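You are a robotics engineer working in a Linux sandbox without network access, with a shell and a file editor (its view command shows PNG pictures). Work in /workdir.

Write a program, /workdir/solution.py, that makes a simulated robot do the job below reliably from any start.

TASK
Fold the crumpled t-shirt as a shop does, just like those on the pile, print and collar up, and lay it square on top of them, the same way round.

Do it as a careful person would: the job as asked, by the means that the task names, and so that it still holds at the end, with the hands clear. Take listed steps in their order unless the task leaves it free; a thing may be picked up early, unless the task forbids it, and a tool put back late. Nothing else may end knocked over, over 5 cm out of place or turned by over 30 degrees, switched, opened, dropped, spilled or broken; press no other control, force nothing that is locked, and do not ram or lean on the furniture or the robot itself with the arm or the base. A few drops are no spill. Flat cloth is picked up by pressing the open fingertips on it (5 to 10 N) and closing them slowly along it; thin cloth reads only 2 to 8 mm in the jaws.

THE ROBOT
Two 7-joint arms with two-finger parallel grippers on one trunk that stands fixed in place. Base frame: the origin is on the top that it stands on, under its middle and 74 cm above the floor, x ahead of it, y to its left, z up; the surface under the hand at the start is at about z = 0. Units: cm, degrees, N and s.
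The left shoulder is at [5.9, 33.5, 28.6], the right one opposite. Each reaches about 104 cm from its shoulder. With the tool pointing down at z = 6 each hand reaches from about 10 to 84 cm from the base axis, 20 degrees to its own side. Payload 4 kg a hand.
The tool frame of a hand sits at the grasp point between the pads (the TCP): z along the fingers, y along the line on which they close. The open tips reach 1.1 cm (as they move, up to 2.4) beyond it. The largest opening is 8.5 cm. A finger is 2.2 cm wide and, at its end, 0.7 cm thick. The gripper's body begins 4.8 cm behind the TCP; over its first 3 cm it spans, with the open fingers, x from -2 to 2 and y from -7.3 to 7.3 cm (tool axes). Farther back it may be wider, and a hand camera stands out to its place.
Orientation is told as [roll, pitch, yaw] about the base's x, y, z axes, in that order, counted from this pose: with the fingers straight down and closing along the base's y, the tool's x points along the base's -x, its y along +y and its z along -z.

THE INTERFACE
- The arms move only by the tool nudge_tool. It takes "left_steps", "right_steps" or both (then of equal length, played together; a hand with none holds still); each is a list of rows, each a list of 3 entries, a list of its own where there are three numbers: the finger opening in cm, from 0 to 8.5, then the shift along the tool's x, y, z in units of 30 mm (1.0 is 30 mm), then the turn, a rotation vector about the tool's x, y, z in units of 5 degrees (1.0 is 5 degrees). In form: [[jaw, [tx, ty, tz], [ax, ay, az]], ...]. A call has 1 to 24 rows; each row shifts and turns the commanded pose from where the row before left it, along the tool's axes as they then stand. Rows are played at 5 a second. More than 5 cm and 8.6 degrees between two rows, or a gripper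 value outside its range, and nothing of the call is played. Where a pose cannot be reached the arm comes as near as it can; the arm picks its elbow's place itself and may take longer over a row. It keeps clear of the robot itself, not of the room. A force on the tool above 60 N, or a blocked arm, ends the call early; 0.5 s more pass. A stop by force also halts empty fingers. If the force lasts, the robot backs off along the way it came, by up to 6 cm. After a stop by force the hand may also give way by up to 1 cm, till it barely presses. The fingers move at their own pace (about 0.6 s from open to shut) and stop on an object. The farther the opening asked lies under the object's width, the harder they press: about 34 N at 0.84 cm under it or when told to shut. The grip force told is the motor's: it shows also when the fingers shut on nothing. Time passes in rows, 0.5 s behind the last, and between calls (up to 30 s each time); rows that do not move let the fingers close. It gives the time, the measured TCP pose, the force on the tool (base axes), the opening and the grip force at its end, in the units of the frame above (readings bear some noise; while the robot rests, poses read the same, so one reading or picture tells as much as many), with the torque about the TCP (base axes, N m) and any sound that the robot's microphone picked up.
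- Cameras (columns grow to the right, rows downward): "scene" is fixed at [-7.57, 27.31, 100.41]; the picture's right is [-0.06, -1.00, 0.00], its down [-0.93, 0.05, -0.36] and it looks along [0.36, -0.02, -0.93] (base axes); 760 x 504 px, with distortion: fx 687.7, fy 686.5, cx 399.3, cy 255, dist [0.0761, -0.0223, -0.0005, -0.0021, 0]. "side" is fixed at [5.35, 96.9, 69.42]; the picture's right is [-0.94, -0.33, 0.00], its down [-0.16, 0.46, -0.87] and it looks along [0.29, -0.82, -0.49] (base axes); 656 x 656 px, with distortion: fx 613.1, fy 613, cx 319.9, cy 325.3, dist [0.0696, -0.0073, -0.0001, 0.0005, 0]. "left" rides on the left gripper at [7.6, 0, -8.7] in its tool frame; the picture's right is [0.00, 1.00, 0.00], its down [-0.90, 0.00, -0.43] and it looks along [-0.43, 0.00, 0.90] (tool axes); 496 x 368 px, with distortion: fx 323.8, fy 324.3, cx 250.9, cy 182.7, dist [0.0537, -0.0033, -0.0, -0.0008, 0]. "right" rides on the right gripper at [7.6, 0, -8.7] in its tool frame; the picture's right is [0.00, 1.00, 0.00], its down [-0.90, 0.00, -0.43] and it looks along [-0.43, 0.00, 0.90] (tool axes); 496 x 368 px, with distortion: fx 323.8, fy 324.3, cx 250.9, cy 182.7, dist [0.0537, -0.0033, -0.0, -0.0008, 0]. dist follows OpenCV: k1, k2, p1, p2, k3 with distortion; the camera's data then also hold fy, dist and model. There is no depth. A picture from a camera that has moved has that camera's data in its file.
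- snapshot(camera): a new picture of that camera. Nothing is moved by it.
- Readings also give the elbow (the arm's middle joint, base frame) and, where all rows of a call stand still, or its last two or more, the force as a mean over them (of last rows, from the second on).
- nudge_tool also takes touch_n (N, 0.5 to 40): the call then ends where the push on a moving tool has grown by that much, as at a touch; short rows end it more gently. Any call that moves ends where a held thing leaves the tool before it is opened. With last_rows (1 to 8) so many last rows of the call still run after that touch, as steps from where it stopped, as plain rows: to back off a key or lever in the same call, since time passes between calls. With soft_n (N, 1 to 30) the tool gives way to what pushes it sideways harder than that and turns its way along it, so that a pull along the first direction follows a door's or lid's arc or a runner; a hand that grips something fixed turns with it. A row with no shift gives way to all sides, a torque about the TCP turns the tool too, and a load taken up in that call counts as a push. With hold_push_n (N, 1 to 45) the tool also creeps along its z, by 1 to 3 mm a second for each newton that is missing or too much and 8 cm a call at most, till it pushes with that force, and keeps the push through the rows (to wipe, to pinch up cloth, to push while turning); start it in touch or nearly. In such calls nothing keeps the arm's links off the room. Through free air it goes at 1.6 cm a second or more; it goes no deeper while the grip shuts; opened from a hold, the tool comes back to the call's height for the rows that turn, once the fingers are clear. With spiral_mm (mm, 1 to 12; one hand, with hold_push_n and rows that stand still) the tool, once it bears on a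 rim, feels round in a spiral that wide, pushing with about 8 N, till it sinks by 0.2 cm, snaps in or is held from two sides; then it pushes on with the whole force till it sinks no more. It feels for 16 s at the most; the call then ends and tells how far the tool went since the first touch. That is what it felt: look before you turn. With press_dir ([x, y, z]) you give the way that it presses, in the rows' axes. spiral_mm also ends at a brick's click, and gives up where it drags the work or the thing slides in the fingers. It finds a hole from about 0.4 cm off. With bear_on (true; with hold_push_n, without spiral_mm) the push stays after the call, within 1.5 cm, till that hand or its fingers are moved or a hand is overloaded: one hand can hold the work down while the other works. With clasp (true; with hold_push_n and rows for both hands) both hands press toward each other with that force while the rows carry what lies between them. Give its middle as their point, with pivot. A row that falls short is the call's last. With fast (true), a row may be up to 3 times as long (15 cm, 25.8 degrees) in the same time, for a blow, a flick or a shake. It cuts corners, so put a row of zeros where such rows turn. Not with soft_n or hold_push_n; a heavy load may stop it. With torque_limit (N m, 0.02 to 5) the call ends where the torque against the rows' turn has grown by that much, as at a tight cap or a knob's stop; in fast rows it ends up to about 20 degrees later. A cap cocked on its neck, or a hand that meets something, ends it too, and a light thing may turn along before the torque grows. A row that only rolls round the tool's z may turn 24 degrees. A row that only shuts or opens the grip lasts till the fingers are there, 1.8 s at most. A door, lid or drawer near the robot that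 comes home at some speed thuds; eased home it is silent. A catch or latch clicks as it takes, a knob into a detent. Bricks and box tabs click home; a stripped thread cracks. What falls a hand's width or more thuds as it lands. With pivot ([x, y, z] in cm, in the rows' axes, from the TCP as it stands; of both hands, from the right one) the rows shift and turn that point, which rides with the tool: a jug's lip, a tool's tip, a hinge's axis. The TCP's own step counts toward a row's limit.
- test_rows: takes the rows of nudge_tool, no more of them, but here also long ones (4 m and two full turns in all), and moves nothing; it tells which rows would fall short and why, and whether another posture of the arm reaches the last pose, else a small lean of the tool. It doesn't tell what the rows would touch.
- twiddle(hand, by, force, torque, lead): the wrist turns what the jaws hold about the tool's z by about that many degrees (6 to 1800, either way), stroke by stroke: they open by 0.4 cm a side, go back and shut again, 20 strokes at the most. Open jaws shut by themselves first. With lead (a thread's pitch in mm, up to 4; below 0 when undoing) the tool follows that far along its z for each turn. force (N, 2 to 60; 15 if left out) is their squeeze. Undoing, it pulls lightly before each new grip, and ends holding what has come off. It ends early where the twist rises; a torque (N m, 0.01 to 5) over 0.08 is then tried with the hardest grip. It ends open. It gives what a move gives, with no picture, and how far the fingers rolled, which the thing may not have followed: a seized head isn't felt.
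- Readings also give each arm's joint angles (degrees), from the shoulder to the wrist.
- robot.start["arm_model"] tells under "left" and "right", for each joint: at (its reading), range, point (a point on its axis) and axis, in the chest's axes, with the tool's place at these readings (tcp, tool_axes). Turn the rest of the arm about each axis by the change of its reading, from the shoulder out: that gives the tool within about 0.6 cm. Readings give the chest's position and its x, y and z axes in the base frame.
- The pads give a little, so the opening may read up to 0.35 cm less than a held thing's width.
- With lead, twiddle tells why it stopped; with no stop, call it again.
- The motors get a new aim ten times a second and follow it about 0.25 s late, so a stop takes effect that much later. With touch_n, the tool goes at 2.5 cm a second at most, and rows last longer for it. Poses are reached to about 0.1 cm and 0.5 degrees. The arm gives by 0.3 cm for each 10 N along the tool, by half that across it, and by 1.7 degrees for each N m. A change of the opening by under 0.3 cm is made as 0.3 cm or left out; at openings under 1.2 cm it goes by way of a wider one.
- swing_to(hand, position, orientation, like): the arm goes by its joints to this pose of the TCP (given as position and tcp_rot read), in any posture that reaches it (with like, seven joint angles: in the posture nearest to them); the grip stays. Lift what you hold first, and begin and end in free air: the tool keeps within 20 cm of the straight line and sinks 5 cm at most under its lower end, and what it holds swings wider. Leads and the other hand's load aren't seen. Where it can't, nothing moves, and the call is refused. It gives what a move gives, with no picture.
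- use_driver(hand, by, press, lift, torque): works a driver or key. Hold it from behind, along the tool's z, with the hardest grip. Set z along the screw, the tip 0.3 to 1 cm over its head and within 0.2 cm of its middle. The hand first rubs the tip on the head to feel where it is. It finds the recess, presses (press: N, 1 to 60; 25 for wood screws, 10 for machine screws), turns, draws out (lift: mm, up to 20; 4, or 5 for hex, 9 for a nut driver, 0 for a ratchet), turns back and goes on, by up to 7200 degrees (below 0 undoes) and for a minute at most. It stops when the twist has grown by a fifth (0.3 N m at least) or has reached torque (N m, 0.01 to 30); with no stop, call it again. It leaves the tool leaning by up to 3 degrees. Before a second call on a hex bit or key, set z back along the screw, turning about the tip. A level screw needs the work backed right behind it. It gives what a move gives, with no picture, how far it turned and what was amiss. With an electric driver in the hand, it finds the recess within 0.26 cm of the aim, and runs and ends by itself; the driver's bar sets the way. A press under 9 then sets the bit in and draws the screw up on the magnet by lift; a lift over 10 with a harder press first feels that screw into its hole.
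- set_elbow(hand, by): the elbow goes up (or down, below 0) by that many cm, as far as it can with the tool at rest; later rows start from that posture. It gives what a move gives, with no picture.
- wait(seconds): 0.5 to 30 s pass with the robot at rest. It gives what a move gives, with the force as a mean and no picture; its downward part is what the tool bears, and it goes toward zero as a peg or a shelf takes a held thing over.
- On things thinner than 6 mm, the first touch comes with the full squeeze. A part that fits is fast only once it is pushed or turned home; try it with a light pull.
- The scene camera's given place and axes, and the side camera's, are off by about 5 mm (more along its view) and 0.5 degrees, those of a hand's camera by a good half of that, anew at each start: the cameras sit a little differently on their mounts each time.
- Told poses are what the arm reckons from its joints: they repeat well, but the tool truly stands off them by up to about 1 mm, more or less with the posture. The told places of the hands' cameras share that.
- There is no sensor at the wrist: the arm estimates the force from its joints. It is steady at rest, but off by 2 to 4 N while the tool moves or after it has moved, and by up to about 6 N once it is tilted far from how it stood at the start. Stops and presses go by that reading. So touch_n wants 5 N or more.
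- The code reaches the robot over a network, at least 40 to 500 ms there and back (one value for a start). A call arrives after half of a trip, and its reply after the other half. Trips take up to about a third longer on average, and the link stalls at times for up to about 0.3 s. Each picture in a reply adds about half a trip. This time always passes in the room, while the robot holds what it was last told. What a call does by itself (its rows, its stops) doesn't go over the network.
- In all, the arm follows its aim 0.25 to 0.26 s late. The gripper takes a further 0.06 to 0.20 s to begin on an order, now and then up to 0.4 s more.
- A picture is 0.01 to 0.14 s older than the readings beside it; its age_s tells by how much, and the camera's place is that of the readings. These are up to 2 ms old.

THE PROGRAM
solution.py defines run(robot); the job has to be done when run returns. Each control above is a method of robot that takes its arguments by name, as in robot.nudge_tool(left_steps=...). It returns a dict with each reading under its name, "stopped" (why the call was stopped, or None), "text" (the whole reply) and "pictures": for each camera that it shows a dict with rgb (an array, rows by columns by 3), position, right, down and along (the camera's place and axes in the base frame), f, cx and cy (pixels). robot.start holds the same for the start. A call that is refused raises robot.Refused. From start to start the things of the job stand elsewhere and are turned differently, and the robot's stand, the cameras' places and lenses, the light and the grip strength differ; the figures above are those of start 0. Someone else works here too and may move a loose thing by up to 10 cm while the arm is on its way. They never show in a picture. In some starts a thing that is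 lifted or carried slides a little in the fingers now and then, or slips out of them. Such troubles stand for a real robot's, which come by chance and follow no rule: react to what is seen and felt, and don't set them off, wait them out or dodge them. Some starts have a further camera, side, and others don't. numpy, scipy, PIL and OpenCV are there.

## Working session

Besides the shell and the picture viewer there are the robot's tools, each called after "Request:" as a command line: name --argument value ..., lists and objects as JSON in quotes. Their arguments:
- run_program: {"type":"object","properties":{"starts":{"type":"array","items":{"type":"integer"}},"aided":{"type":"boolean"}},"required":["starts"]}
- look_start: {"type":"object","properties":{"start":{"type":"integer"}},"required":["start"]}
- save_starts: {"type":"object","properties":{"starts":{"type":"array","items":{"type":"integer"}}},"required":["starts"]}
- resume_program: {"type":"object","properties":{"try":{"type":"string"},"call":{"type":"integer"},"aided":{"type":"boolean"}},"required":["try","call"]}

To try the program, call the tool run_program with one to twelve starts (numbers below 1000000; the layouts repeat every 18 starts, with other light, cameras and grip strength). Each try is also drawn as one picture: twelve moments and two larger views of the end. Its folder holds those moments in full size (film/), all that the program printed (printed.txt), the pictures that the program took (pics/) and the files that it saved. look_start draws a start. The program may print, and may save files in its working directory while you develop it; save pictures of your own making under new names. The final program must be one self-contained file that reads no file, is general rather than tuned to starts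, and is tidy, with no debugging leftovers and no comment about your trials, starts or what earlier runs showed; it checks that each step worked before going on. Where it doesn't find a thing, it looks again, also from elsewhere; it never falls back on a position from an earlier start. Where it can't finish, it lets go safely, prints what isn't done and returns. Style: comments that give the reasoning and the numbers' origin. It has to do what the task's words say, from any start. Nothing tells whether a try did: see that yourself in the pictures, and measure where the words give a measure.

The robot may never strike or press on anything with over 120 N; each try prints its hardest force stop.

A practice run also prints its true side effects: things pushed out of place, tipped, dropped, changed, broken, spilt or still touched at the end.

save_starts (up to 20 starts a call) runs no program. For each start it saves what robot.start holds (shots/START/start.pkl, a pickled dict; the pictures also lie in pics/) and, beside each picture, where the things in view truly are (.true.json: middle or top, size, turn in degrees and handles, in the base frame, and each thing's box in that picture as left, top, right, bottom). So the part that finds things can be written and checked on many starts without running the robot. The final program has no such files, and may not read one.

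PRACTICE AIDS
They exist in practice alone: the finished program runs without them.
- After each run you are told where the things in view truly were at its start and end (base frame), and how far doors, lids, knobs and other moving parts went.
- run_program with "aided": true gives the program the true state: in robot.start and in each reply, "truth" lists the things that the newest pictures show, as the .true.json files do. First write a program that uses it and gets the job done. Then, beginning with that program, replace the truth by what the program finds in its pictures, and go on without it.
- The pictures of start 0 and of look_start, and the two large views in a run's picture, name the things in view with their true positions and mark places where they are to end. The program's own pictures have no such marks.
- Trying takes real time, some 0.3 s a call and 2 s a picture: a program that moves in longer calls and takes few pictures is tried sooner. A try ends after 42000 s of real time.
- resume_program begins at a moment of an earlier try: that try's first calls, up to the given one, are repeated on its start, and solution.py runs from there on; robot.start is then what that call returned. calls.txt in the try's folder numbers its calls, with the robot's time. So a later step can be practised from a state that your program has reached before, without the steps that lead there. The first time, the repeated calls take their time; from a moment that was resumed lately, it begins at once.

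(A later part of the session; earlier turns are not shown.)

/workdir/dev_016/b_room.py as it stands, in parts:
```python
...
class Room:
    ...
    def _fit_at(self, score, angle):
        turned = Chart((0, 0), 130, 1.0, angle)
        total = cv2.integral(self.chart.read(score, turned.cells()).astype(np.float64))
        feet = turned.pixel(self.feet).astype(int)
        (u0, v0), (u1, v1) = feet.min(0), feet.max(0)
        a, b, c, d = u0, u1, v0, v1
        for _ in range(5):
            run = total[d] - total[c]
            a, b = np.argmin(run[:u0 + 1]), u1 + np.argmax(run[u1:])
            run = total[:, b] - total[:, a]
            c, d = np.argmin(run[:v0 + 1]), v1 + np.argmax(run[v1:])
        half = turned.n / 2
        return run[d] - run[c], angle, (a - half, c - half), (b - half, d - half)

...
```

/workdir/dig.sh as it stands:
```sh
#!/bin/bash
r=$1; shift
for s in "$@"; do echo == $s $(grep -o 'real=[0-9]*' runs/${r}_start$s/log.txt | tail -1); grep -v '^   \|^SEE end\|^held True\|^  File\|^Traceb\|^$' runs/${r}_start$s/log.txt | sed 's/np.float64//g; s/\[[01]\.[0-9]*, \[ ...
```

```bash
cd /workdir && ./dig.sh 023 0 15 3 11 6 9 10 4
```

```text
== 0 real=2640

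SEE 0 area 338 blue 0  |   option tip 0 0.4396549419182537 | LAY tip cost 0.4 [45. 21.] 285 flip False [L] st 0.2 sl 1.8 | 
SEE 1 area 516 blue 0  |   option pair 2 0.6042330275150415 | LAY pair cost 0.6 [48. 21.] 0 flip True [R, L] st 0.6 sl 0.9 | span 37.7 | 
SEE 2 area 904 blue 32  | text 0.1 blue 32.1 on flap False | OPEN agreement 0.42 up True sides [] neck True hem False |   option shoulders 0.8 3.1793069202757165 | LAY shoulders cost 3.2 [27.  3.] 255 flip False [R, L] st 1.6 sl 1.0 | 
SEE 3 area 1226 blue 37  | FOLD? folded [] flat [1] skew 0.5 |   option fold 0 8.091252056955536 | LAY fold cost 8.1 [18. 30.] 165 flip False [R, L] st 2.3 sl 0.9 | 
SEE 4 area 945 blue 44  | FOLD? folded [1] flat [-1] skew 2.9 | TUCK [R, L] st 0.9 sl 2.3 | 
SEE 5 area 611 blue 45  | FOLD? folded [-1, 1] flat [] skew 0.6 | TUCK [L, R] st 9.1 sl 0.7 | 
SEE 6 area 337 blue 46  | PACKET [16.1 22.9] jut 1.8 fill 0.91 [ 0.9 -1.1] it is not square [(13.6), (14.7), (18.0), (17.7), (16.2)] [-37.3  -7. ] -85 | SLIDER25 [   0.    0. -103.] [[25.0, 24.0, 257.0], [46.0, 4.0, 282.0], [45.0, -24.0, 256.0], [45.0, -22.0, 342.0]] | 
SEE 7 area 470 blue 27  | PACKET [18.7 23. ] jut 8.3 fill 1.09 [ 4.1 -0.7] it is not square [(13.9), (13.9), (12.9), (25.4), (22.5)] [-2.5 28.2] -19 | CLIMB [L, R] st 4.3 sl 0.8 [[[6.0, 5.0], [9.0, 18.0]], [[0.0, 0.0], [0.0, 18.0]]] | ON PILE [5.4 3.2] turn -36.0 over 3.7 | FAULT it lies 5.4 cm off, 36 degrees askew and 3.7 cm over the edge | Not done: the shirt is on the pile, but it lies 5.4 cm off, 36 degrees askew and 3.7 cm over the edge. | 
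== 15 real=3404

SEE 0 area 343 blue 0  |   option tip 0 0.10746600871872142 | LAY tip cost 0.1 [ 51. -18.] 285 flip False [L] st 0.0 sl 1.4 | 
SEE 1 area 463 blue 0  |   option pair 2 0.2933758791610336 | LAY pair cost 0.3 [ 54. -30.] 0 flip True [R, L] st 0.3 sl 1.3 | held False | 
SEE 2 area 460 blue 0  |   option tip 0 0.0005664654275152651 | LAY tip cost 0.0 [ 48. -60.] 285 flip False [R] st 0.0 sl 1.4 | 
SEE 3 area 530 blue 0  |   option pair 2 0.10667638898575557 | LAY pair cost 0.1 [ 54. -30.] 0 flip False [R, L] st 0.3 sl 2.1 | span 37.9 | 
SEE 4 area 1076 blue 0  | text 0.0 blue 0.0 on flap False | OPEN agreement 0.58 up False sides [-1, 1] neck False hem True |   option side 1.3 1.546728093267648 | LAY side cost 1.5 [51. -9.] 345 flip True [L, R] st 1.6 sl 0.5 | span 31.1 | 
SEE 5 area 1240 blue 36  | FOLD? folded [] flat [-1] skew 1.6 |   option fold 0 2.8375253027575376 | LAY fold cost 2.8 [ 27. -27.] 240 flip False [L, R] st 1.3 sl 1.0 | 
SEE 6 area 1006 blue 42  | FOLD? folded [-1] flat [1] skew 0.4 | TUCK [L, R] st 0.6 sl 2.0 | 
SEE 7 area 670 blue 38  | FOLD? folded [-1, 1] flat [] skew 1.7 | TUCK [R, L] st 3.4 sl 0.2 | 
SEE 8 area 376 blue 41  | PACKET [17.2 23.1] jut 1.9 fill 0.94 [-0.4 -0.4] it is not square [(15.3), (16.0), (17.5), (19.2), (18.3)] [-43.1  -3.9] 177 | SLIDER25 [   0.  -10. -173.] [[26.0, -18.0, 157.0], [37.0, -35.0, 85.0], [44.0, -52.0, 16.0], [43.0, -66.0, -12.0]] | 
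SEE 9 area 372 blue 37  | PACKET [17.2 22.9] jut 1.7 fill 0.94 [-0.8 -0.3] it is not square [(15.5), (15.9), (18.6), (19.2), (18.2)] [-3.7 27.3] 14 | SLIDER25 [0. 0. 9.] [[42.0, -66.0, 354.0], [42.0, -65.0, 351.0], [42.0, -65.0, 347.0], [42.0, -64.0, 343.0]] | 
SEE 10 area 370 blue 37  | PACKET [17.1 22.9] jut 1.7 fill 0.95 [-0.8 -0.3] it is not square [(15.4), (15.5), (18.5), (19.0), (18.2)] [-2.1 27. ] 2 | CLIMB [L, R] st 13.6 sl 0.5 [[[-0.0, 48.0], [27.0, 36.0]], [[0.0, 0.0], [-9.0, 0.0]]] | ON PILE [-1.   0.6] turn 0.0 over 2.2 | FAULT None | 
== 3 real=4379

SEE 0 area 355 blue 0  |   option tip 0 0.06928221153452721 | LAY tip cost 0.1 [ 51. -18.] 285 flip False [L] st 0.0 sl 1.4 | 
SEE 1 area 634 blue 0  |   option pair 2 0.18525128775342692 | LAY pair cost 0.2 [51. 24.] 0 flip True [R, L] st 0.0 sl 1.0 | span 38.4 | 
SEE 2 area 923 blue 27  | text 0.6 blue 26.6 on flap False | OPEN agreement 0.46 up True sides [] neck True hem False |   option shoulders 0.8 1.7295913248888424 | LAY shoulders cost 1.7 [ 30. -12.] 255 flip False [R, L] st 1.3 sl 1.1 | 
SEE 3 area 1291 blue 41  | FOLD? folded [] flat [-1, 1] skew 0.5 |   option fold 0 1.8776657807808212 | LAY fold cost 1.9 [51.  9.] 15 flip False [R, L] st 1.2 sl 1.4 | 
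SEE 4 area 1070 blue 42  | FOLD? folded [-1] flat [1] skew 2.9 | TUCK [R, L] st 2.0 sl 2.2 | 
SEE 5 area 682 blue 36  | FOLD? folded [1] flat [] skew 0.7 |   option fold 0 2.9972512797107047 | LAY fold cost 3.0 [33. 21.] 105 flip False [R, L] st 1.8 sl 0.9 | 
SEE 6 area 977 blue 39  | FOLD? folded [1] flat [-1] skew 0.6 | TUCK [R, L] st 1.3 sl 1.3 | 
SEE 7 area 642 blue 40  |   option tip 0 0.3948769602777511 | LAY tip cost 0.4 [ 48. -27.] 285 flip False [R] st 0.1 sl 2.2 | 
SEE 8 area 628 blue 18  |   option pair 2 0.10298687376044668 | LAY pair cost 0.1 [51. 24.] 0 flip True [R, L] st 0.0 sl 1.7 | span 35.8 | 
SEE 9 area 696 blue 20  |   option apex 3 0.773923761924342 | LAY apex cost 0.8 [48. 12.] 15 flip True [L, R] st 0.3 sl 1.1 | span 23.9 | 
SEE 10 area 839 blue 0  | text 0.0 blue 0.1 on flap False | OPEN agreement 0.40 up False sides [-1] neck False hem True |   option side 1.3 1.039173652387975 | LAY side cost 1.0 [51.  3.] 0 flip True [L, R] st 0.1 sl 1.3 | span 29.7 | 
SEE 11 area 959 blue 16  | text 15.3 blue 16.0 on flap True | OPEN agreement 0.42 up True sides [-1, 1] neck False hem True |   option hem 0.2 0.8784018811739467 | LAY hem cost 0.9 [48. 27.] 30 flip False [R, L] st 2.1 sl 1.2 | span 31.9 | 
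SEE 12 area 1030 blue 22  | text 19.2 blue 21.7 on flap False | OPEN agreement 0.41 up True sides [-1] neck False hem False |   option side 1.0 2.914508974361813 | LAY side cost 2.9 [15. 30.] 135 flip False [L, R] st 3.4 sl 0.8 | span 32.0 | 
SEE 13 area 1322 blue 40  | FOLD? folded [] flat [-1, 1] skew 1.6 |   option fold 0 3.5113419095925202 |   option fold 0 2.3258527524262798 | LAY fold cost 2.3 [51.  3.] 345 flip False [L, R] st 1.3 sl 1.1 | Not done: the shirt is not yet spread out, folded or on the pile (it would not lie well enough). | 
== 11 real=2687

SEE 0 area 347 blue 0  |   option tip 0 0.18683010831854507 | LAY tip cost 0.2 [ 57. -12.] 345 flip False [L] st 0.0 sl 1.4 | 
SEE 1 area 616 blue 0  |   option pair 2 0.5850510941499214 | LAY pair cost 0.6 [45. -3.] 45 flip True [R, L] st 0.2 sl 1.1 | span 37.5 | 
SEE 2 area 943 blue 36  | text 0.2 blue 35.7 on flap False | OPEN agreement 0.48 up True sides [] neck True hem False |   option shoulders 0.8 2.5063037764547875 | LAY shoulders cost 2.5 [ 36. -27.] 285 flip False [R, L] st 2.7 sl 0.7 | 
SEE 3 area 1292 blue 38  | text 24.6 blue 38.1 on flap False | OPEN agreement 0.63 up True sides [1] neck False hem True |   option hem 0.2 5.761593681445802 | LAY hem cost 5.8 [24.  0.] 135 flip False [L, R] st 2.0 sl 0.9 | span 27.2 | 
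SEE 4 area 1317 blue 38  | FOLD? folded [] flat [-1] skew 4.3 |   option fold 0 2.2605310896491955 | LAY fold cost 2.3 [39.  0.] 60 flip False [R, L] st 0.6 sl 1.2 | 
SEE 5 area 1051 blue 43  | FOLD? folded [-1] flat [1] skew 0.6 | TUCK [R, L] st 0.8 sl 2.0 | 
SEE 6 area 706 blue 39  | FOLD? folded [-1, 1] flat [] skew 1.5 | TUCK [L, R] st 2.4 sl 1.0 | 
SEE 7 area 399 blue 43  | PACKET [17.8 23.7] jut 0.7 fill 0.94 [ 0.4 -1.4] None [(16.4), (17.4), (17.8), (18.2), (18.3)] [-26.   28.5] -95 | SLIDER25 [ 0.  0. 78.] [[38.0, -8.0, 333.0], [47.0, -10.0, 370.0], [57.0, -17.0, 419.0], [59.0, -17.0, 428.0]] | 
SEE 8 area 398 blue 36  | PACKET [17.6 24.1] jut 0.8 fill 0.94 [ 0.5 -0.9] None [(16.1), (17.5), (17.8), (18.0), (18.2)] [-3.1 27.9] -6 | CLIMB [L, R] st 7.8 sl 0.9 [[[-8.0, 2.0], [-18.0, 36.0]], [[0.0, 0.0], [0.0, -9.0]]] | ON PILE [0.3 0.5] turn -4.0 over 1.4 | FAULT None | 
== 6 real=2756

SEE 0 area 340 blue 0  |   option tip 0 0.036412147374411334 | LAY tip cost 0.0 [ 42. -18.] 271 flip False [L] st 0.0 sl 1.3 | 
SEE 1 area 570 blue 0  |   option pair 2 0.17784519718918532 | LAY pair cost 0.2 [51. 21.] 1 flip True [R, L] st 0.0 sl 1.7 | span 35.6 | 
SEE 2 area 853 blue 30  | text 0.2 blue 29.6 on flap False | OPEN agreement 0.39 up True sides [-1] neck False hem True |   option hem 0.2 3.6188884875995386 | LAY hem cost 3.6 [ 30. -15.] 256 flip False [L, R] st 2.5 sl 1.0 | span 21.2 | 
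SEE 3 area 1071 blue 36  | FOLD? folded [] flat [] skew 0.5 | OPEN agreement 0.39 up True sides [1] neck False hem True |   option hem 0.2 1.5692640445398842 | LAY hem cost 1.6 [33. 18.] 91 flip False [L, R] st 1.1 sl 0.7 | span 25.0 | 
SEE 4 area 1269 blue 40  | FOLD? folded [] flat [-1, 1] skew 1.1 |   option fold 0 1.9008018959921151 | LAY fold cost 1.9 [45.  9.] 16 flip False [R, L] st 0.7 sl 2.1 | 
SEE 5 area 1047 blue 42  | FOLD? folded [-1] flat [1] skew 1.4 | TUCK [R, L] st 2.7 sl 1.0 | 
SEE 6 area 698 blue 41  | FOLD? folded [-1, 1] flat [] skew 4.0 | TUCK [L, R] st 1.0 sl 2.6 | 
SEE 7 area 386 blue 41  | PACKET [18.3 22.5] jut 1.2 fill 0.94 [ 0.4 -1.2] None [(17.0), (17.4), (18.3), (19.6), (18.3)] [-27.9  23.9] -90 | SLIDER25 [ 0.  0. 83.] [[38.0, 3.0, 293.0], [48.0, -6.0, 348.0], [50.0, -17.0, 365.0], [51.0, -19.0, 383.0]] | 
SEE 8 area 386 blue 34  | PACKET [17.8 23.1] jut 1.3 fill 0.94 [ 0.6 -0.5] None [(16.6), (16.9), (17.8), (19.6), (18.3)] [-4.  26.4] -5 | CLIMB [L, R] st 5.8 sl 0.8 [[[-5.0, 15.0], [18.0, 9.0]], [[2.0, -8.0], [0.0, -18.0]]] | ON PILE [0.8 0.4] turn -1.0 over 0.7 | FAULT None | 
== 9 real=2294

SEE 0 area 345 blue 0  |   option tip 0 0.06063430350600925 | LAY tip cost 0.1 [ 51. -15.] 285 flip False [L] st 0.0 sl 1.5 | 
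SEE 1 area 532 blue 0  |   option pair 2 0.1236678965787214 | LAY pair cost 0.1 [51. -3.] 0 flip True [R, L] st 0.1 sl 0.9 | span 37.6 | 
SEE 2 area 1063 blue 0  | text 0.0 blue 0.0 on flap False | OPEN agreement 0.59 up False sides [-1, 1] neck False hem True |   option side 1.3 1.0460420266981199 | LAY side cost 1.0 [ 51. -12.] 345 flip True [L, R] st 0.3 sl 1.1 | span 31.3 | 
SEE 3 area 1331 blue 38  | FOLD? folded [] flat [-1, 1] skew 0.1 |   option fold 0 3.0958604849725386 |   option fold 0 1.502304269396586 | LAY fold cost 1.5 [51.  3.] 345 flip False [L, R] st 1.4 sl 0.9 | 
SEE 4 area 1015 blue 39  | FOLD? folded [1] flat [-1] skew 0.4 | TUCK [L, R] st 1.2 sl 1.5 | 
SEE 5 area 631 blue 39  | FOLD? folded [-1, 1] flat [] skew 4.2 | TUCK [L, R] st 1.2 sl 1.0 | 
SEE 6 area 362 blue 41  | PACKET [16.6 23. ] jut 0.5 fill 0.95 [ 0.1 -1.1] None [(16.4), (16.2), (17.0), (17.4), (16.2)] [-43.2  30.6] 56 | SLIDER25 [  0.   0. 117.] [[45.0, 8.0, 72.0], [45.0, -2.0, 31.0], [51.0, -31.0, 9.0], [52.0, -32.0, 16.0]] | 
SEE 7 area 361 blue 37  | PACKET [16.4 23. ] jut 0.4 fill 0.96 [ 0.2 -0.8] None [(16.2), (16.2), (16.6), (17.1), (16.3)] [-3.1 26.5] -1 | CLIMB [L, R] st 5.2 sl 1.0 [[[-4.0, 15.0], [18.0, 9.0]], [[2.0, -8.0], [-9.0, -18.0]]] | ON PILE [-0.4  0.5] turn -2.0 over 1.2 | FAULT None | 
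== 10 real=3027

SEE 0 area 346 blue 0  |   option tip 0 0.13448403817509513 | LAY tip cost 0.1 [ 57. -12.] 345 flip False [L] st 0.0 sl 1.4 | 
SEE 1 area 707 blue 0  | text 0.0 blue 0.0 on flap False | OPEN agreement 0.35 up False sides [-1] neck False hem False |   option side 1.3 5.992039665292622 | LAY side cost 6.0 [45.  3.] 46 flip True [L, R] st 0.3 sl 1.2 | span 30.8 | 
SEE 2 area 956 blue 39  | FOLD? folded [] flat [] skew 2.1 | OPEN agreement 0.42 up True sides [1] neck False hem False |   option side 1.0 8.959061728922372 | LAY side cost 9.0 [39.  6.] 60 flip False [R, L] st 4.8 sl 0.2 | span 27.3 | 
SEE 3 area 1149 blue 40  | FOLD? folded [] flat [] skew 1.6 | OPEN agreement 0.46 up True sides [-1] neck True hem False |   option shoulders 0.8 4.986045507224457 | LAY shoulders cost 5.0 [30.  6.] 90 flip False [R, L] st 3.6 sl 0.2 | 
SEE 4 area 1311 blue 38  | FOLD? folded [] flat [-1, 1] skew 0.6 |   option fold 0 8.22095175524569 |   option fold 0 2.250074773304889 | LAY fold cost 2.3 [42.  0.] 60 flip False [L, R] st 1.1 sl 1.4 | 
SEE 5 area 1066 blue 43  | FOLD? folded [1] flat [-1] skew 2.8 | TUCK [L, R] st 0.9 sl 2.2 | 
SEE 6 area 689 blue 38  | FOLD? folded [-1, 1] flat [] skew 1.5 | TUCK [R, L] st 1.5 sl 1.9 | 
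SEE 7 area 408 blue 42  | PACKET [17.5 24.3] jut 0.9 fill 0.96 [-0.  -0.6] None [(16.1), (16.8), (17.3), (18.8), (18.4)] [-20.2  34.4] 89 | SLIDEL25 [  0.   0. 151.] [[34.0, -4.0, 151.0], [39.0, -9.0, 122.0], [44.0, -14.0, 92.0], [49.0, -19.0, 62.0]] | 
SEE 8 area 410 blue 41  | PACKET [17.4 24.5] jut 0.7 fill 0.96 [ 0.  -0.3] None [(16.4), (16.9), (17.0), (18.7), (18.2)] [-0.1 27.4] 2 | CLIMB [L, R] st 6.6 sl 0.6 [[[0.0, 0.0], [0.0, 27.0]], [[16.0, -3.0], [0.0, -9.0]]] | ON PILE [-0.6  1.4] turn -1.0 over 1.4 | FAULT None | 
== 4 real=4214

SEE 0 area 336 blue 0  |   option tip 0 0.23796051788862566 | LAY tip cost 0.2 [48. 24.] 15 flip False [L] st 0.0 sl 1.0 | 
SEE 1 area 585 blue 0  |   option pair 2 0.8757396020743391 | LAY pair cost 0.9 [48.  0.] 0 flip False [L, R] st 1.0 sl 1.0 | span 39.7 | 
SEE 2 area 460 blue 0  |   option apex 3 3.137955539238983 |   option apex 3 2.829935293561313 | LAY apex cost 2.8 [21. 24.] 105 flip False [L, R] st 2.8 sl 0.1 | span 19.3 | 
SEE 3 area 851 blue 0  | text 0.0 blue 0.0 on flap False | OPEN agreement 0.49 up False sides [-1] neck False hem True |   option side 1.3 13.028048510567796 |   option hem 2 4.657215591319933 | LAY hem cost 4.7 [48.  0.] 0 flip True [L, R] st 0.2 sl 1.1 | span 32.0 | 
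SEE 4 area 1207 blue 38  | FOLD? folded [] flat [] skew 1.3 | OPEN agreement 0.41 up True sides [-1] neck False hem True |   option hem 0.2 2.133870719382193 | LAY hem cost 2.1 [30. 18.] 90 flip False [L, R] st 1.2 sl 1.2 | span 26.2 | 
SEE 5 area 1211 blue 40  | FOLD? folded [] flat [-1, 1] skew 2.8 |   option fold 0 2.8182312931189166 |   option fold 0 5.635534798833224 | LAY fold cost 2.8 [42.  0.] 0 flip False [R, L] st 0.8 sl 1.9 | 
SEE 6 area 871 blue 42  | FOLD? folded [-1] flat [] skew 4.4 |   option fold 0 2.39637766332146 | LAY fold cost 2.4 [42.  9.] 15 flip False [R, L] st 1.2 sl 2.6 | 
SEE 7 area 856 blue 39  | FOLD? folded [] flat [] skew 6.2 | OPEN agreement 0.19 up True sides [] neck False hem True |   option hem 0.2 1.9571960874630068 | LAY hem cost 2.0 [24. 18.] 105 flip False [L, R] st 0.8 sl 0.9 | span 16.8 | TROUBLE an arm did not get along its way: out of reach | 
SEE 8 area 1116 blue 43  | FOLD? folded [] flat [] skew 1.0 | OPEN agreement 0.31 up True sides [] neck True hem True |   option shoulders 1.2 2.0490821007102475 | LAY shoulders cost 2.0 [ 42. -24.] 330 flip False [L, R] st 2.1 sl 1.0 | 
SEE 9 area 1173 blue 39  | FOLD? folded [] flat [] skew 5.8 | OPEN agreement 0.40 up True sides [-1, 1] neck False hem True |   option side 1.0 6.865045662895631 |   option side 1.0 7.620252420552644 | LAY side cost 6.9 [ 33. -15.] 285 flip False [R, L] st 3.2 sl 1.0 | span 28.0 | TROUBLE an arm did not get along its way: out of reach | 
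SEE 10 area 1068 blue 38  | FOLD? folded [] flat [] skew 2.8 | OPEN agreement 0.33 up True sides [-1] neck False hem False |   option side 1.0 7.047490490370266 | LAY side cost 7.0 [ 30. -21.] 270 flip False [R, L] st 6.1 sl 0.6 | span 31.1 | 
SEE 11 area 1144 blue 42  | FOLD? folded [] flat [1] skew 2.5 |   option fold 0 5.098820223681546 | LAY fold cost 5.1 [42.  9.] 15 flip False [L, R] st 0.9 sl 1.1 | 
SEE 12 area 1059 blue 44  | FOLD? folded [1] flat [-1] skew 0.4 | TUCK [L, R] st 3.9 sl 1.0 | 
SEE 13 area 738 blue 41  | FOLD? folded [-1, 1] flat [] skew 0.9 | TUCK [L, R] st 1.3 sl 1.3 | Not done: the shirt is folded lengthwise only, and not on the pile (it would not lie well enough). | 
```

```bash
cd /workdir && grep -h 'FOLD?' runs/023_start{0,15,3,6,9,10,11}/log.txt | grep 'folded \[-1, 1\]\|folded \[1\]\|folded \[-1\]' | sed 's/np.float64//g' | cut -c1-330
```

```text
FOLD? folded [1] flat [-1] skew 2.9 [[17.9, 20.8, 24.4, 23.2, 21.4, 15.5, 15.2, 14.7, 14.2, 13.8, 13.5, 12.9], [7.1, 7.1, 6.9, 6.8, 7.0, 7.0, 6.9, 6.8, 6.8, 6.8, 7.1, 7.7]] [[-1.4, -0.1, -1.2, 0.5, -37.2], [-42.6, -42.5, -42.2, -42.0, -40.3]]
FOLD? folded [-1, 1] flat [] skew 0.6 [[7.4, 7.6, 7.5, 7.6, 7.8, 7.7, 7.8, 7.9, 8.0, 8.1, 8.6, 8.7], [6.6, 6.8, 7.0, 7.1, 7.0, 7.3, 7.4, 7.5, 7.5, 7.5, 7.5, 8.0]] [[-6.8, 0.1, -1.0, 0.1, -24.5], [-42.7, -43.0, -42.2, -42.2, -40.7]]
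FOLD? folded [-1] flat [1] skew 0.4 [[8.0, 7.7, 7.5, 7.5, 7.2, 6.8, 6.5, 7.4, 7.7, 7.7, 7.7, 7.4], [20.2, 24.4, 24.1, 22.3, 20.3, 15.9, 15.8, 15.7, 15.8, 15.7, 15.6, 15.4]] [[-2.0, -0.6, -1.3, 0.3, -0.8], [-36.2, -41.8, -42.4, -42.0, -41.3]]
FOLD? folded [-1, 1] flat [] skew 1.7 [[7.7, 7.8, 7.8, 7.9, 8.0, 8.3, 8.4, 8.6, 8.5, 8.5, 8.5, 8.6], [7.5, 7.5, 7.4, 7.4, 7.4, 7.6, 7.8, 7.9, 8.1, 8.2, 8.2, 8.3]] [[-3.6, -0.4, -1.3, 0.5, -5.4], [-42.6, -42.5, -42.7, -42.9, -42.1]]
FOLD? folded [-1] flat [1] skew 2.9 [[7.9, 7.8, 7.9, 7.9, 8.0, 7.9, 7.8, 7.8, 7.8, 7.8, 7.9, 7.9], [21.2, 24.4, 23.7, 22.1, 20.2, 16.7, 16.9, 17.2, 17.4, 17.6, 17.7, 17.9]] [[-3.0, -1.1, -1.4, -0.3, -1.0], [-42.6, -42.8, -41.9, -41.5, -41.4]]
FOLD? folded [1] flat [] skew 0.7 [[8.3, 8.6, 8.9, 9.0, 9.0, 9.0, 9.1, 9.2, 9.0, 9.3, 9.3, 9.4], [6.9, 7.1, 7.1, 7.0, 7.1, 7.1, 7.2, 7.3, 7.4, 7.5, 7.5, 7.8]] [[-2.6, -1.0, -2.0, -0.9, -33.9], [-43.8, -43.9, -43.6, -43.2, -42.7]]
FOLD? folded [1] flat [-1] skew 0.6 [[18.5, 22.0, 24.0, 22.9, 20.8, 16.0, 15.9, 15.6, 15.4, 15.2, 14.9, 14.8], [6.9, 6.8, 6.6, 6.5, 6.6, 6.5, 6.5, 6.4, 6.5, 6.7, 6.8, 6.9]] [[-1.1, 0.1, -1.0, 0.4, -20.0], [-43.1, -43.1, -43.1, -42.5, -20.0]]
FOLD? folded [-1] flat [1] skew 1.4 [[7.9, 8.0, 8.1, 8.3, 8.3, 8.3, 8.4, 8.4, 8.3, 8.1, 7.9, 7.9], [19.3, 24.1, 23.5, 22.1, 20.7, 16.2, 16.2, 16.3, 16.1, 16.1, 16.2, 16.1]] [[-1.4, 0.7, -0.8, -0.2, -1.2], [-42.3, -42.8, -41.5, -41.3, -41.2]]
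FOLD? folded [-1, 1] flat [] skew 4.0 [[8.5, 8.7, 8.8, 9.0, 9.2, 9.4, 9.3, 9.3, 9.4, 9.3, 9.3, 9.2], [7.4, 7.4, 7.6, 7.8, 8.0, 8.0, 7.9, 8.0, 8.1, 8.2, 8.0, 7.9]] [[-2.5, 0.0, -1.1, 0.2, -2.2], [-42.5, -42.2, -42.4, -42.5, -42.1]]
FOLD? folded [1] flat [-1] skew 0.4 [[18.3, 22.8, 23.2, 21.6, 19.8, 15.7, 15.8, 15.9, 16.0, 16.1, 16.1, 16.2], [7.4, 7.4, 7.3, 7.1, 6.8, 6.7, 6.8, 7.0, 7.0, 7.2, 7.4, 7.4]] [[-1.4, -0.2, -0.4, 1.0, -40.6], [-42.0, -42.2, -42.7, -42.8, -40.6]]
FOLD? folded [-1, 1] flat [] skew 4.2 [[8.0, 7.7, 7.7, 7.6, 7.7, 7.9, 7.9, 7.9, 8.0, 8.1, 8.2, 8.5], [7.4, 7.5, 7.5, 7.5, 7.6, 7.7, 7.8, 7.8, 7.7, 7.7, 7.7, 7.7]] [[-1.7, -0.7, -1.0, 0.0, -9.6], [-42.5, -42.8, -42.7, -42.9, -41.3]]
FOLD? folded [1] flat [-1] skew 2.8 [[20.6, 24.4, 24.3, 22.3, 20.4, 16.2, 16.1, 16.0, 16.1, 16.2, 16.5, 16.6], [7.6, 7.5, 7.6, 7.7, 7.5, 7.5, 7.4, 7.3, 7.4, 7.6, 7.8, 7.9]] [[-0.6, 0.5, -1.0, 0.2, -1.1], [-42.2, -42.4, -42.9, -43.2, -43.2]]
FOLD? folded [-1, 1] flat [] skew 1.5 [[7.6, 7.7, 7.8, 7.8, 7.9, 8.0, 8.0, 8.0, 8.1, 8.3, 8.4, 8.5], [7.8, 8.0, 8.2, 8.3, 8.2, 8.2, 8.4, 8.4, 8.6, 8.7, 8.8, 8.7]] [[-5.8, 0.7, -0.8, 0.0, -2.1], [-42.5, -42.4, -42.3, -43.1, -43.2]]
FOLD? folded [-1] flat [1] skew 0.6 [[7.3, 7.6, 7.8, 7.8, 7.8, 7.9, 7.9, 7.9, 7.8, 7.7, 7.5, 7.1], [20.0, 23.9, 25.2, 23.5, 21.4, 16.2, 16.2, 16.2, 16.1, 16.1, 16.0, 16.0]] [[-7.1, 0.4, 0.1, 1.4, -0.2], [-33.0, -42.5, -40.8, -40.9, -41.0]]
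FOLD? folded [-1, 1] flat [] skew 1.5 [[8.5, 9.0, 8.9, 8.9, 9.1, 9.3, 9.4, 9.3, 9.2, 9.3, 9.1, 9.2], [7.5, 7.6, 8.1, 8.1, 8.2, 8.4, 8.5, 8.4, 8.3, 8.1, 8.0, 7.9]] [[-2.5, -0.6, -1.0, 0.6, -8.9], [-42.7, -42.5, -41.9, -42.8, -39.3]]
```

```bash
cd /workdir && for s in 0 15 9; do echo == $s; awk '/^TUCK/{n++} n==2{print} /^PACKET/{if(n==2) exit}' runs/023_start$s/log.txt | grep -v 'swing_to\|snapshot' | cut -c1-200 | tail -24; done
```

```text
== 0
        right [20.2, 31.1, 2.83] [0.5, 32.1, -28.4] F [0.5, 0.8, 2.5] gap 4.0 0.2 q [63, 63, 1, 63, -39, 59, 111]
        truth [[35.7, 48.1, 0.2], [27.8, 47.9, 0.2], [20.6, 15.7, 1.0], [26.2, 17.2, 0.7]] [20.5, 8.1, 0.2] 0.44 3.0
   #72 nudge_tool {'left_steps': 7, 'right_steps': 7, 'hold_push_n': 7} t=227.2 real=1743 
        left [32.68, 28.74, 2.92] [-0.3, -32.2, -178.7] F [-0.1, 3.6, 7.4] gap 0.31 13.2 q [4, 46, -1, 109, -3, 56, -4]
        right [20.16, 31.39, 2.94] [0.8, 32.1, -28.1] F [1.6, 1.8, 7.8] gap 0.43 33.9 q [63, 63, 0, 63, -39, 59, 110]
        truth [[36.4, 46.0, 0.2], [27.5, 46.3, 0.2], [20.6, 16.7, 1.1], [26.3, 18.1, 0.7]] [20.7, 9.2, 0.2] 0.42 3.1
   #73 nudge_tool {'left_steps': 18, 'right_steps': 18} t=231.6 real=1832 
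        left [33.42, 33.58, 3.63] [18.6, -17.8, 178.6] F [-0.5, 1.4, 2.2] gap 0.31 12.7 q [-20, 40, -6, 119, -14, 44, 25]
        right [20.43, 35.57, 3.49] [-1.2, 20.4, -28.7] F [1.0, 1.2, 0.6] gap 0.4 33.7 q [71, 68, 7, 43, -29, 70, 93]
        truth [[32.0, 26.4, 0.1], [23.7, 28.1, 0.1], [21.8, 21.4, 1.3], [27.5, 22.5, 1.2]] [21.8, 13.7, 0.2] 0.25 4.4
   #74 nudge_tool {'left_steps': 1, 'right_steps': 1} t=232.7 real=1856 
        left [33.51, 33.46, 3.64] [18.6, -17.8, 178.6] F [0.1, 1.6, 0.7] gap 2.39 0.1 q [-20, 40, -6, 119, -14, 44, 25]
        right [20.45, 35.45, 3.27] [-1.3, 20.4, -28.7] F [0.8, 2.2, -1.7] gap 2.39 0.1 q [71, 68, 7, 44, -29, 69, 93]
        truth [[32.0, 26.4, 0.1], [23.7, 28.1, 0.1], [21.8, 21.3, 1.2], [27.4, 22.3, 1.1]] [21.7, 13.6, 0.2] 0.26 4.6
   #75 nudge_tool {'left_steps': 3, 'right_steps': 3} t=234.8 real=1872 
        left [34.33, 35.06, 13.02] [18.6, -17.8, 178.6] F [-0.7, 1.5, 0.1] gap 2.39 0.1 q [-21, 28, -5, 114, -12, 61, 22]
        right [21.27, 36.19, 13.23] [-1.3, 20.4, -28.7] F [0.0, -0.3, -1.7] gap 2.39 0.1 q [71, 65, 9, 33, -29, 83, 88]
        truth [[32.0, 26.4, 0.1], [23.7, 28.1, 0.1], [21.8, 21.3, 1.3], [27.4, 22.3, 1.1]] [21.7, 13.6, 0.2] 0.26 4.6
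        right [26.97, 18.6, 37.43] [0.2, 17.8, -30.1] F [1.4, -2.3, -0.9] gap 2.39 0.1 q [57, 35, -2, 49, -17, 97, 89]
   #77 nudge_tool {'right_steps': 1} t=238.9 real=1875 
        right [26.94, 18.64, 37.39] [0.1, 17.8, -30.1] F [1.6, -2.6, -1.2] gap 8.49 0.0 q [57, 35, -2, 48, -17, 97, 89]
        truth [[32.0, 26.4, 0.1], [23.7, 28.1, 0.1], [21.8, 21.3, 1.3], [27.4, 22.3, 1.1]] [21.7, 13.6, 0.2] 0.26 4.6
SEE 6 area 337 blue 46 [0.26, [[32.0, 26.4, 0.1], [23.7, 28.1, 0.1], [21.8, 21.3, 1.3], [27.4, 22.3, 1.1]], [21.7, 13.6, 0.2], 4.6]
PACKET [16.1 22.9] jut 1.8 fill 0.91 [ 0.9 -1.1] it is not square [np.float64(13.6), np.float64(14.7), np.float64(18.0), np.float64(17.7), np.float64(16.2)] [-37.3  -7. ] -85
== 15
        truth [[47.1, -32.4, 0.2], [49.1, -27.0, 0.1], [21.8, -9.1, 0.1], [18.6, -14.3, 1.0]] [12.8, -8.9, 0.2] 0.47 2.9
   #101 nudge_tool {'right_steps': 7, 'left_steps': 7, 'hold_push_n': 7} t=338.5 real=2724 
        left [35.02, -15.1, 2.85] [0.1, -16.3, -120.9] F [-3.1, -0.8, 6.2] gap 0.43 23.9 q [49, 49, -2, 89, -23, 38, -92]
        right [28.29, -26.16, 2.92] [-0.6, 8.2, 73.8] F [2.6, 0.5, 7.2] gap 0.52 23.9 q [30, 31, 6, 142, 15, 13, -145]
        truth [[45.3, -31.9, 0.2], [48.1, -26.5, 0.1], [23.0, -9.8, 0.1], [19.9, -15.0, 1.1]] [14.4, -9.5, 0.2] 0.43 3.1
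   #102 nudge_tool {'right_steps': 18, 'left_steps': 18} t=342.9 real=2779 
        left [38.95, -17.26, 3.53] [-7.8, -4.3, -119.9] F [-0.2, -0.5, 1.7] gap 0.43 23.9 q [56, 59, 8, 62, -15, 65, -105]
        right [32.73, -29.14, 3.79] [20.1, -3.8, 73.9] F [1.3, 1.0, 3.7] gap 0.49 23.9 q [-12, 38, -14, 122, -1, 39, -105]
        truth [[28.0, -21.5, 0.1], [31.2, -14.1, 0.1], [26.2, -13.0, 0.1], [23.3, -18.5, 2.0]] [17.2, -12.8, 0.2] 0.27 4.2
   #103 nudge_tool {'right_steps': 1, 'left_steps': 1} t=344.3 real=2793 
        left [38.95, -17.26, 3.58] [-7.8, -4.3, -119.9] F [0.8, 0.4, 1.1] gap 2.44 0.1 q [56, 59, 8, 62, -15, 66, -105]
        right [32.71, -29.13, 3.81] [20.1, -3.8, 73.9] F [0.9, 0.2, 2.9] gap 2.35 0.1 q [-12, 38, -14, 122, -1, 39, -105]
        truth [[27.9, -21.5, 0.1], [31.2, -14.1, 0.1], [26.2, -13.0, 0.1], [23.1, -18.4, 1.9]] [17.1, -12.8, 0.2] 0.27 4.3
   #104 nudge_tool {'right_steps': 3, 'left_steps': 3} t=345.9 real=2805 
        left [40.17, -17.77, 13.28] [-7.7, -4.3, -119.9] F [1.0, -1.3, -1.0] gap 2.44 0.0 q [56, 54, 9, 54, -14, 79, -107]
        right [34.18, -29.99, 13.16] [20.0, -3.8, 73.8] F [1.8, 0.7, -0.3] gap 2.35 0.1 q [-15, 27, -16, 115, -2, 58, -105]
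        truth [[28.0, -21.5, 0.1], [31.2, -14.1, 0.1], [26.2, -13.0, 0.1], [23.1, -18.4, 1.9]] [17.1, -12.8, 0.2] 0.28 4.3
        left [12.54, -4.02, 30.96] [0.1, 0.1, -151.0] F [1.3, -1.5, -0.2] gap 2.44 0.1 q [78, 10, -2, 95, 0, 75, -109]
        left [19.49, -18.13, 37.36] [-0.1, 17.5, -149.9] F [1.8, -1.0, 2.0] gap 2.44 0.0 q [85, 36, 2, 45, 15, 105, -110]
   #107 nudge_tool {'left_steps': 1} t=354.0 real=2810 
        left [19.54, -18.14, 37.37] [-0.1, 17.5, -149.9] F [1.3, -0.9, 1.9] gap 8.53 0.0 q [85, 36, 2, 45, 15, 105, -110]
        truth [[28.0, -21.5, 0.1], [31.2, -14.1, 0.1], [26.2, -13.0, 0.1], [23.1, -18.4, 1.9]] [17.1, -12.8, 0.2] 0.28 4.3
SEE 8 area 376 blue 41 [0.28, [[28.0, -21.5, 0.1], [31.2, -14.1, 0.1], [26.2, -13.0, 0.1], [23.1, -18.4, 1.9]], [17.1, -12.8, 0.2], 4.3]
PACKET [17.2 23.1] jut 1.9 fill 0.94 [-0.4 -0.4] it is not square [np.float64(15.3), np.float64(16.0), np.float64(17.5), np.float64(19.2), np.float64(18.3)] [-43.1  -3.9] 177
== 9
        right [49.41, 1.01, 3.06] [0.1, -8.0, 163.9] F [-3.1, 0.4, 0.1] gap 4.04 0.1 q [35, 53, 1, 77, -8, 56, -46]
        truth [[36.7, -15.4, 0.3], [40.0, -15.6, 0.2], [50.8, 13.8, 2.2], [45.8, 16.4, 0.1]] [49.9, 24.4, 0.8] 0.46 3.3
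   #78 nudge_tool {'left_steps': 7, 'right_steps': 7, 'hold_push_n': 7} t=252.7 real=1615 
        left [36.88, 4.43, 2.85] [-0.4, -0.4, -0.8] F [1.7, -0.3, 6.6] gap 0.36 22.6 q [41, 39, -2, 112, 2, 29, 136]
        right [49.42, 1.13, 2.73] [-0.3, -7.7, 164.4] F [-0.9, -1.4, 7.5] gap 0.44 22.6 q [35, 53, 0, 77, -8, 55, -45]
        truth [[37.1, -14.1, 0.2], [40.6, -14.3, 0.2], [50.6, 12.4, 2.2], [45.7, 15.2, 0.1]] [49.6, 23.1, 0.8] 0.44 3.2
   #79 nudge_tool {'left_steps': 18, 'right_steps': 18} t=257.0 real=1701 
        left [34.91, 0.06, 3.76] [9.4, -8.5, -1.5] F [1.2, -0.4, 1.1] gap 0.32 22.2 q [61, 41, 5, 106, 15, 37, 112]
        right [47.91, -3.77, 3.62] [-8.4, -2.6, 164.3] F [-2.1, 0.3, 0.3] gap 0.4 23.0 q [29, 44, -2, 98, -11, 34, -37]
        truth [[41.3, 4.6, 0.1], [45.3, 3.8, 0.1], [50.3, 7.4, 3.2], [45.4, 9.7, 0.1]] [48.4, 18.2, 0.3] 0.26 4.3
   #80 nudge_tool {'left_steps': 1, 'right_steps': 1} t=258.4 real=1725 
        left [34.92, 0.05, 3.78] [9.4, -8.4, -1.5] F [0.6, 0.0, -0.1] gap 2.44 0.1 q [61, 41, 5, 106, 15, 37, 112]
        right [47.91, -3.76, 3.64] [-8.4, -2.6, 164.3] F [-1.3, -0.3, -0.8] gap 2.4 0.0 q [29, 44, -2, 98, -11, 35, -37]
        truth [[41.3, 4.6, 0.2], [45.3, 3.9, 0.1], [50.4, 7.7, 3.1], [45.4, 9.7, 0.1]] [48.4, 18.2, 0.2] 0.26 4.5
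   #81 nudge_tool {'left_steps': 3, 'right_steps': 3} t=259.8 real=1740 
        left [34.39, -1.25, 13.19] [9.3, -8.5, -1.5] F [1.7, 0.5, 0.2] gap 2.44 0.1 q [61, 32, 4, 100, 13, 52, 115]
        right [47.72, -5.08, 13.31] [-8.4, -2.6, 164.3] F [-1.4, 2.0, -0.6] gap 2.4 0.0 q [28, 34, -1, 95, -10, 48, -39]
        truth [[41.3, 4.6, 0.2], [45.3, 3.9, 0.1], [50.3, 7.7, 3.2], [45.4, 9.7, 0.1]] [48.4, 18.2, 0.2] 0.27 4.4
        right [41.51, 9.56, 37.4] [-0.1, 17.6, -150.1] F [-1.3, 1.6, 0.9] gap 2.4 0.0 q [53, 21, -1, 70, 8, 72, -26]
   #83 nudge_tool {'right_steps': 1} t=263.9 real=1743 
        right [41.54, 9.53, 37.4] [-0.1, 17.5, -150.2] F [-0.8, 2.0, 0.5] gap 8.52 0.0 q [53, 21, -1, 70, 8, 72, -26]
        truth [[41.3, 4.6, 0.2], [45.3, 3.9, 0.1], [50.3, 7.7, 3.2], [45.4, 9.7, 0.1]] [48.4, 18.2, 0.2] 0.27 4.4
SEE 6 area 362 blue 41 [0.27, [[41.3, 4.6, 0.2], [45.3, 3.9, 0.1], [50.3, 7.7, 3.2], [45.4, 9.7, 0.1]], [48.4, 18.2, 0.2], 4.4]
PACKET [16.6 23. ] jut 0.5 fill 0.95 [ 0.1 -1.1] None [np.float64(16.4), np.float64(16.2), np.float64(17.0), np.float64(17.4), np.float64(16.2)] [-43.2  30.6] 56
```

```bash
cd /workdir && cat endview.py && python3 endview.py 023 6 9 10 11 15
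```

```text
# endview.py RUN START...: last picture from above with the pile's shirts' true boxes
from dv import *
import sys
ims=[]
for s in sys.argv[2:]:
    c=loadcam(sorted(glob.glob(f'runs/{sys.argv[1]}_start{s}/cam*.pkl'))[-1]); P=sorted([t for t in c['truth'] if 'folded' in t['name']],key=lambda t:-t['centre'][2]); t=[t for t in c['truth'] if 'neck' in t][0]
    ch=Chart(P[0]['centre'][:2],18,20,P[0]['yaw']); im=ch.warp(c,7.5,c['rgb'])[0]; im=(255*(im.clip(0,255)/255)**.75).astype(np.uint8).copy()
    for p,col in zip(P,((255,0,0),(255,160,0),(255,255,0))):
        cv2.polylines(im,[ch.pixel(p['centre'][:2]+np.array([(-1,-1),(1,-1),(1,1),(-1,1)])*(9.45,11.45)@turn2(p['yaw']).T).astype(np.int32)],True,col,1)
    print(s,'corners',((np.array(t['corners'])[:,:2]-P[0]['centre'][:2])@turn2(P[0]['yaw'])).round(1).tolist(),'top',t['top_z'])
    ims.append(im[::-1])
tile(ims,min(4,len(ims)),'view/a.png')
6 corners [[-9.9, 10.4], [-9.9, -9.3], [8.1, -9.0], [7.4, 11.9]] top 9.6
9 corners [[-10.0, 9.1], [-7.8, -11.1], [7.6, -10.9], [7.5, 10.3]] top 9.8
10 corners [[-9.6, 12.0], [-9.1, -10.9], [8.3, -10.4], [9.4, 11.4]] top 9.6
11 corners [[-8.5, 11.2], [-9.3, -9.7], [8.5, -10.4], [7.4, 11.7]] top 10.2
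15 corners [[-9.9, -10.8], [6.3, -11.3], [6.4, 11.2], [-9.4, 10.0]] top 9.7
```

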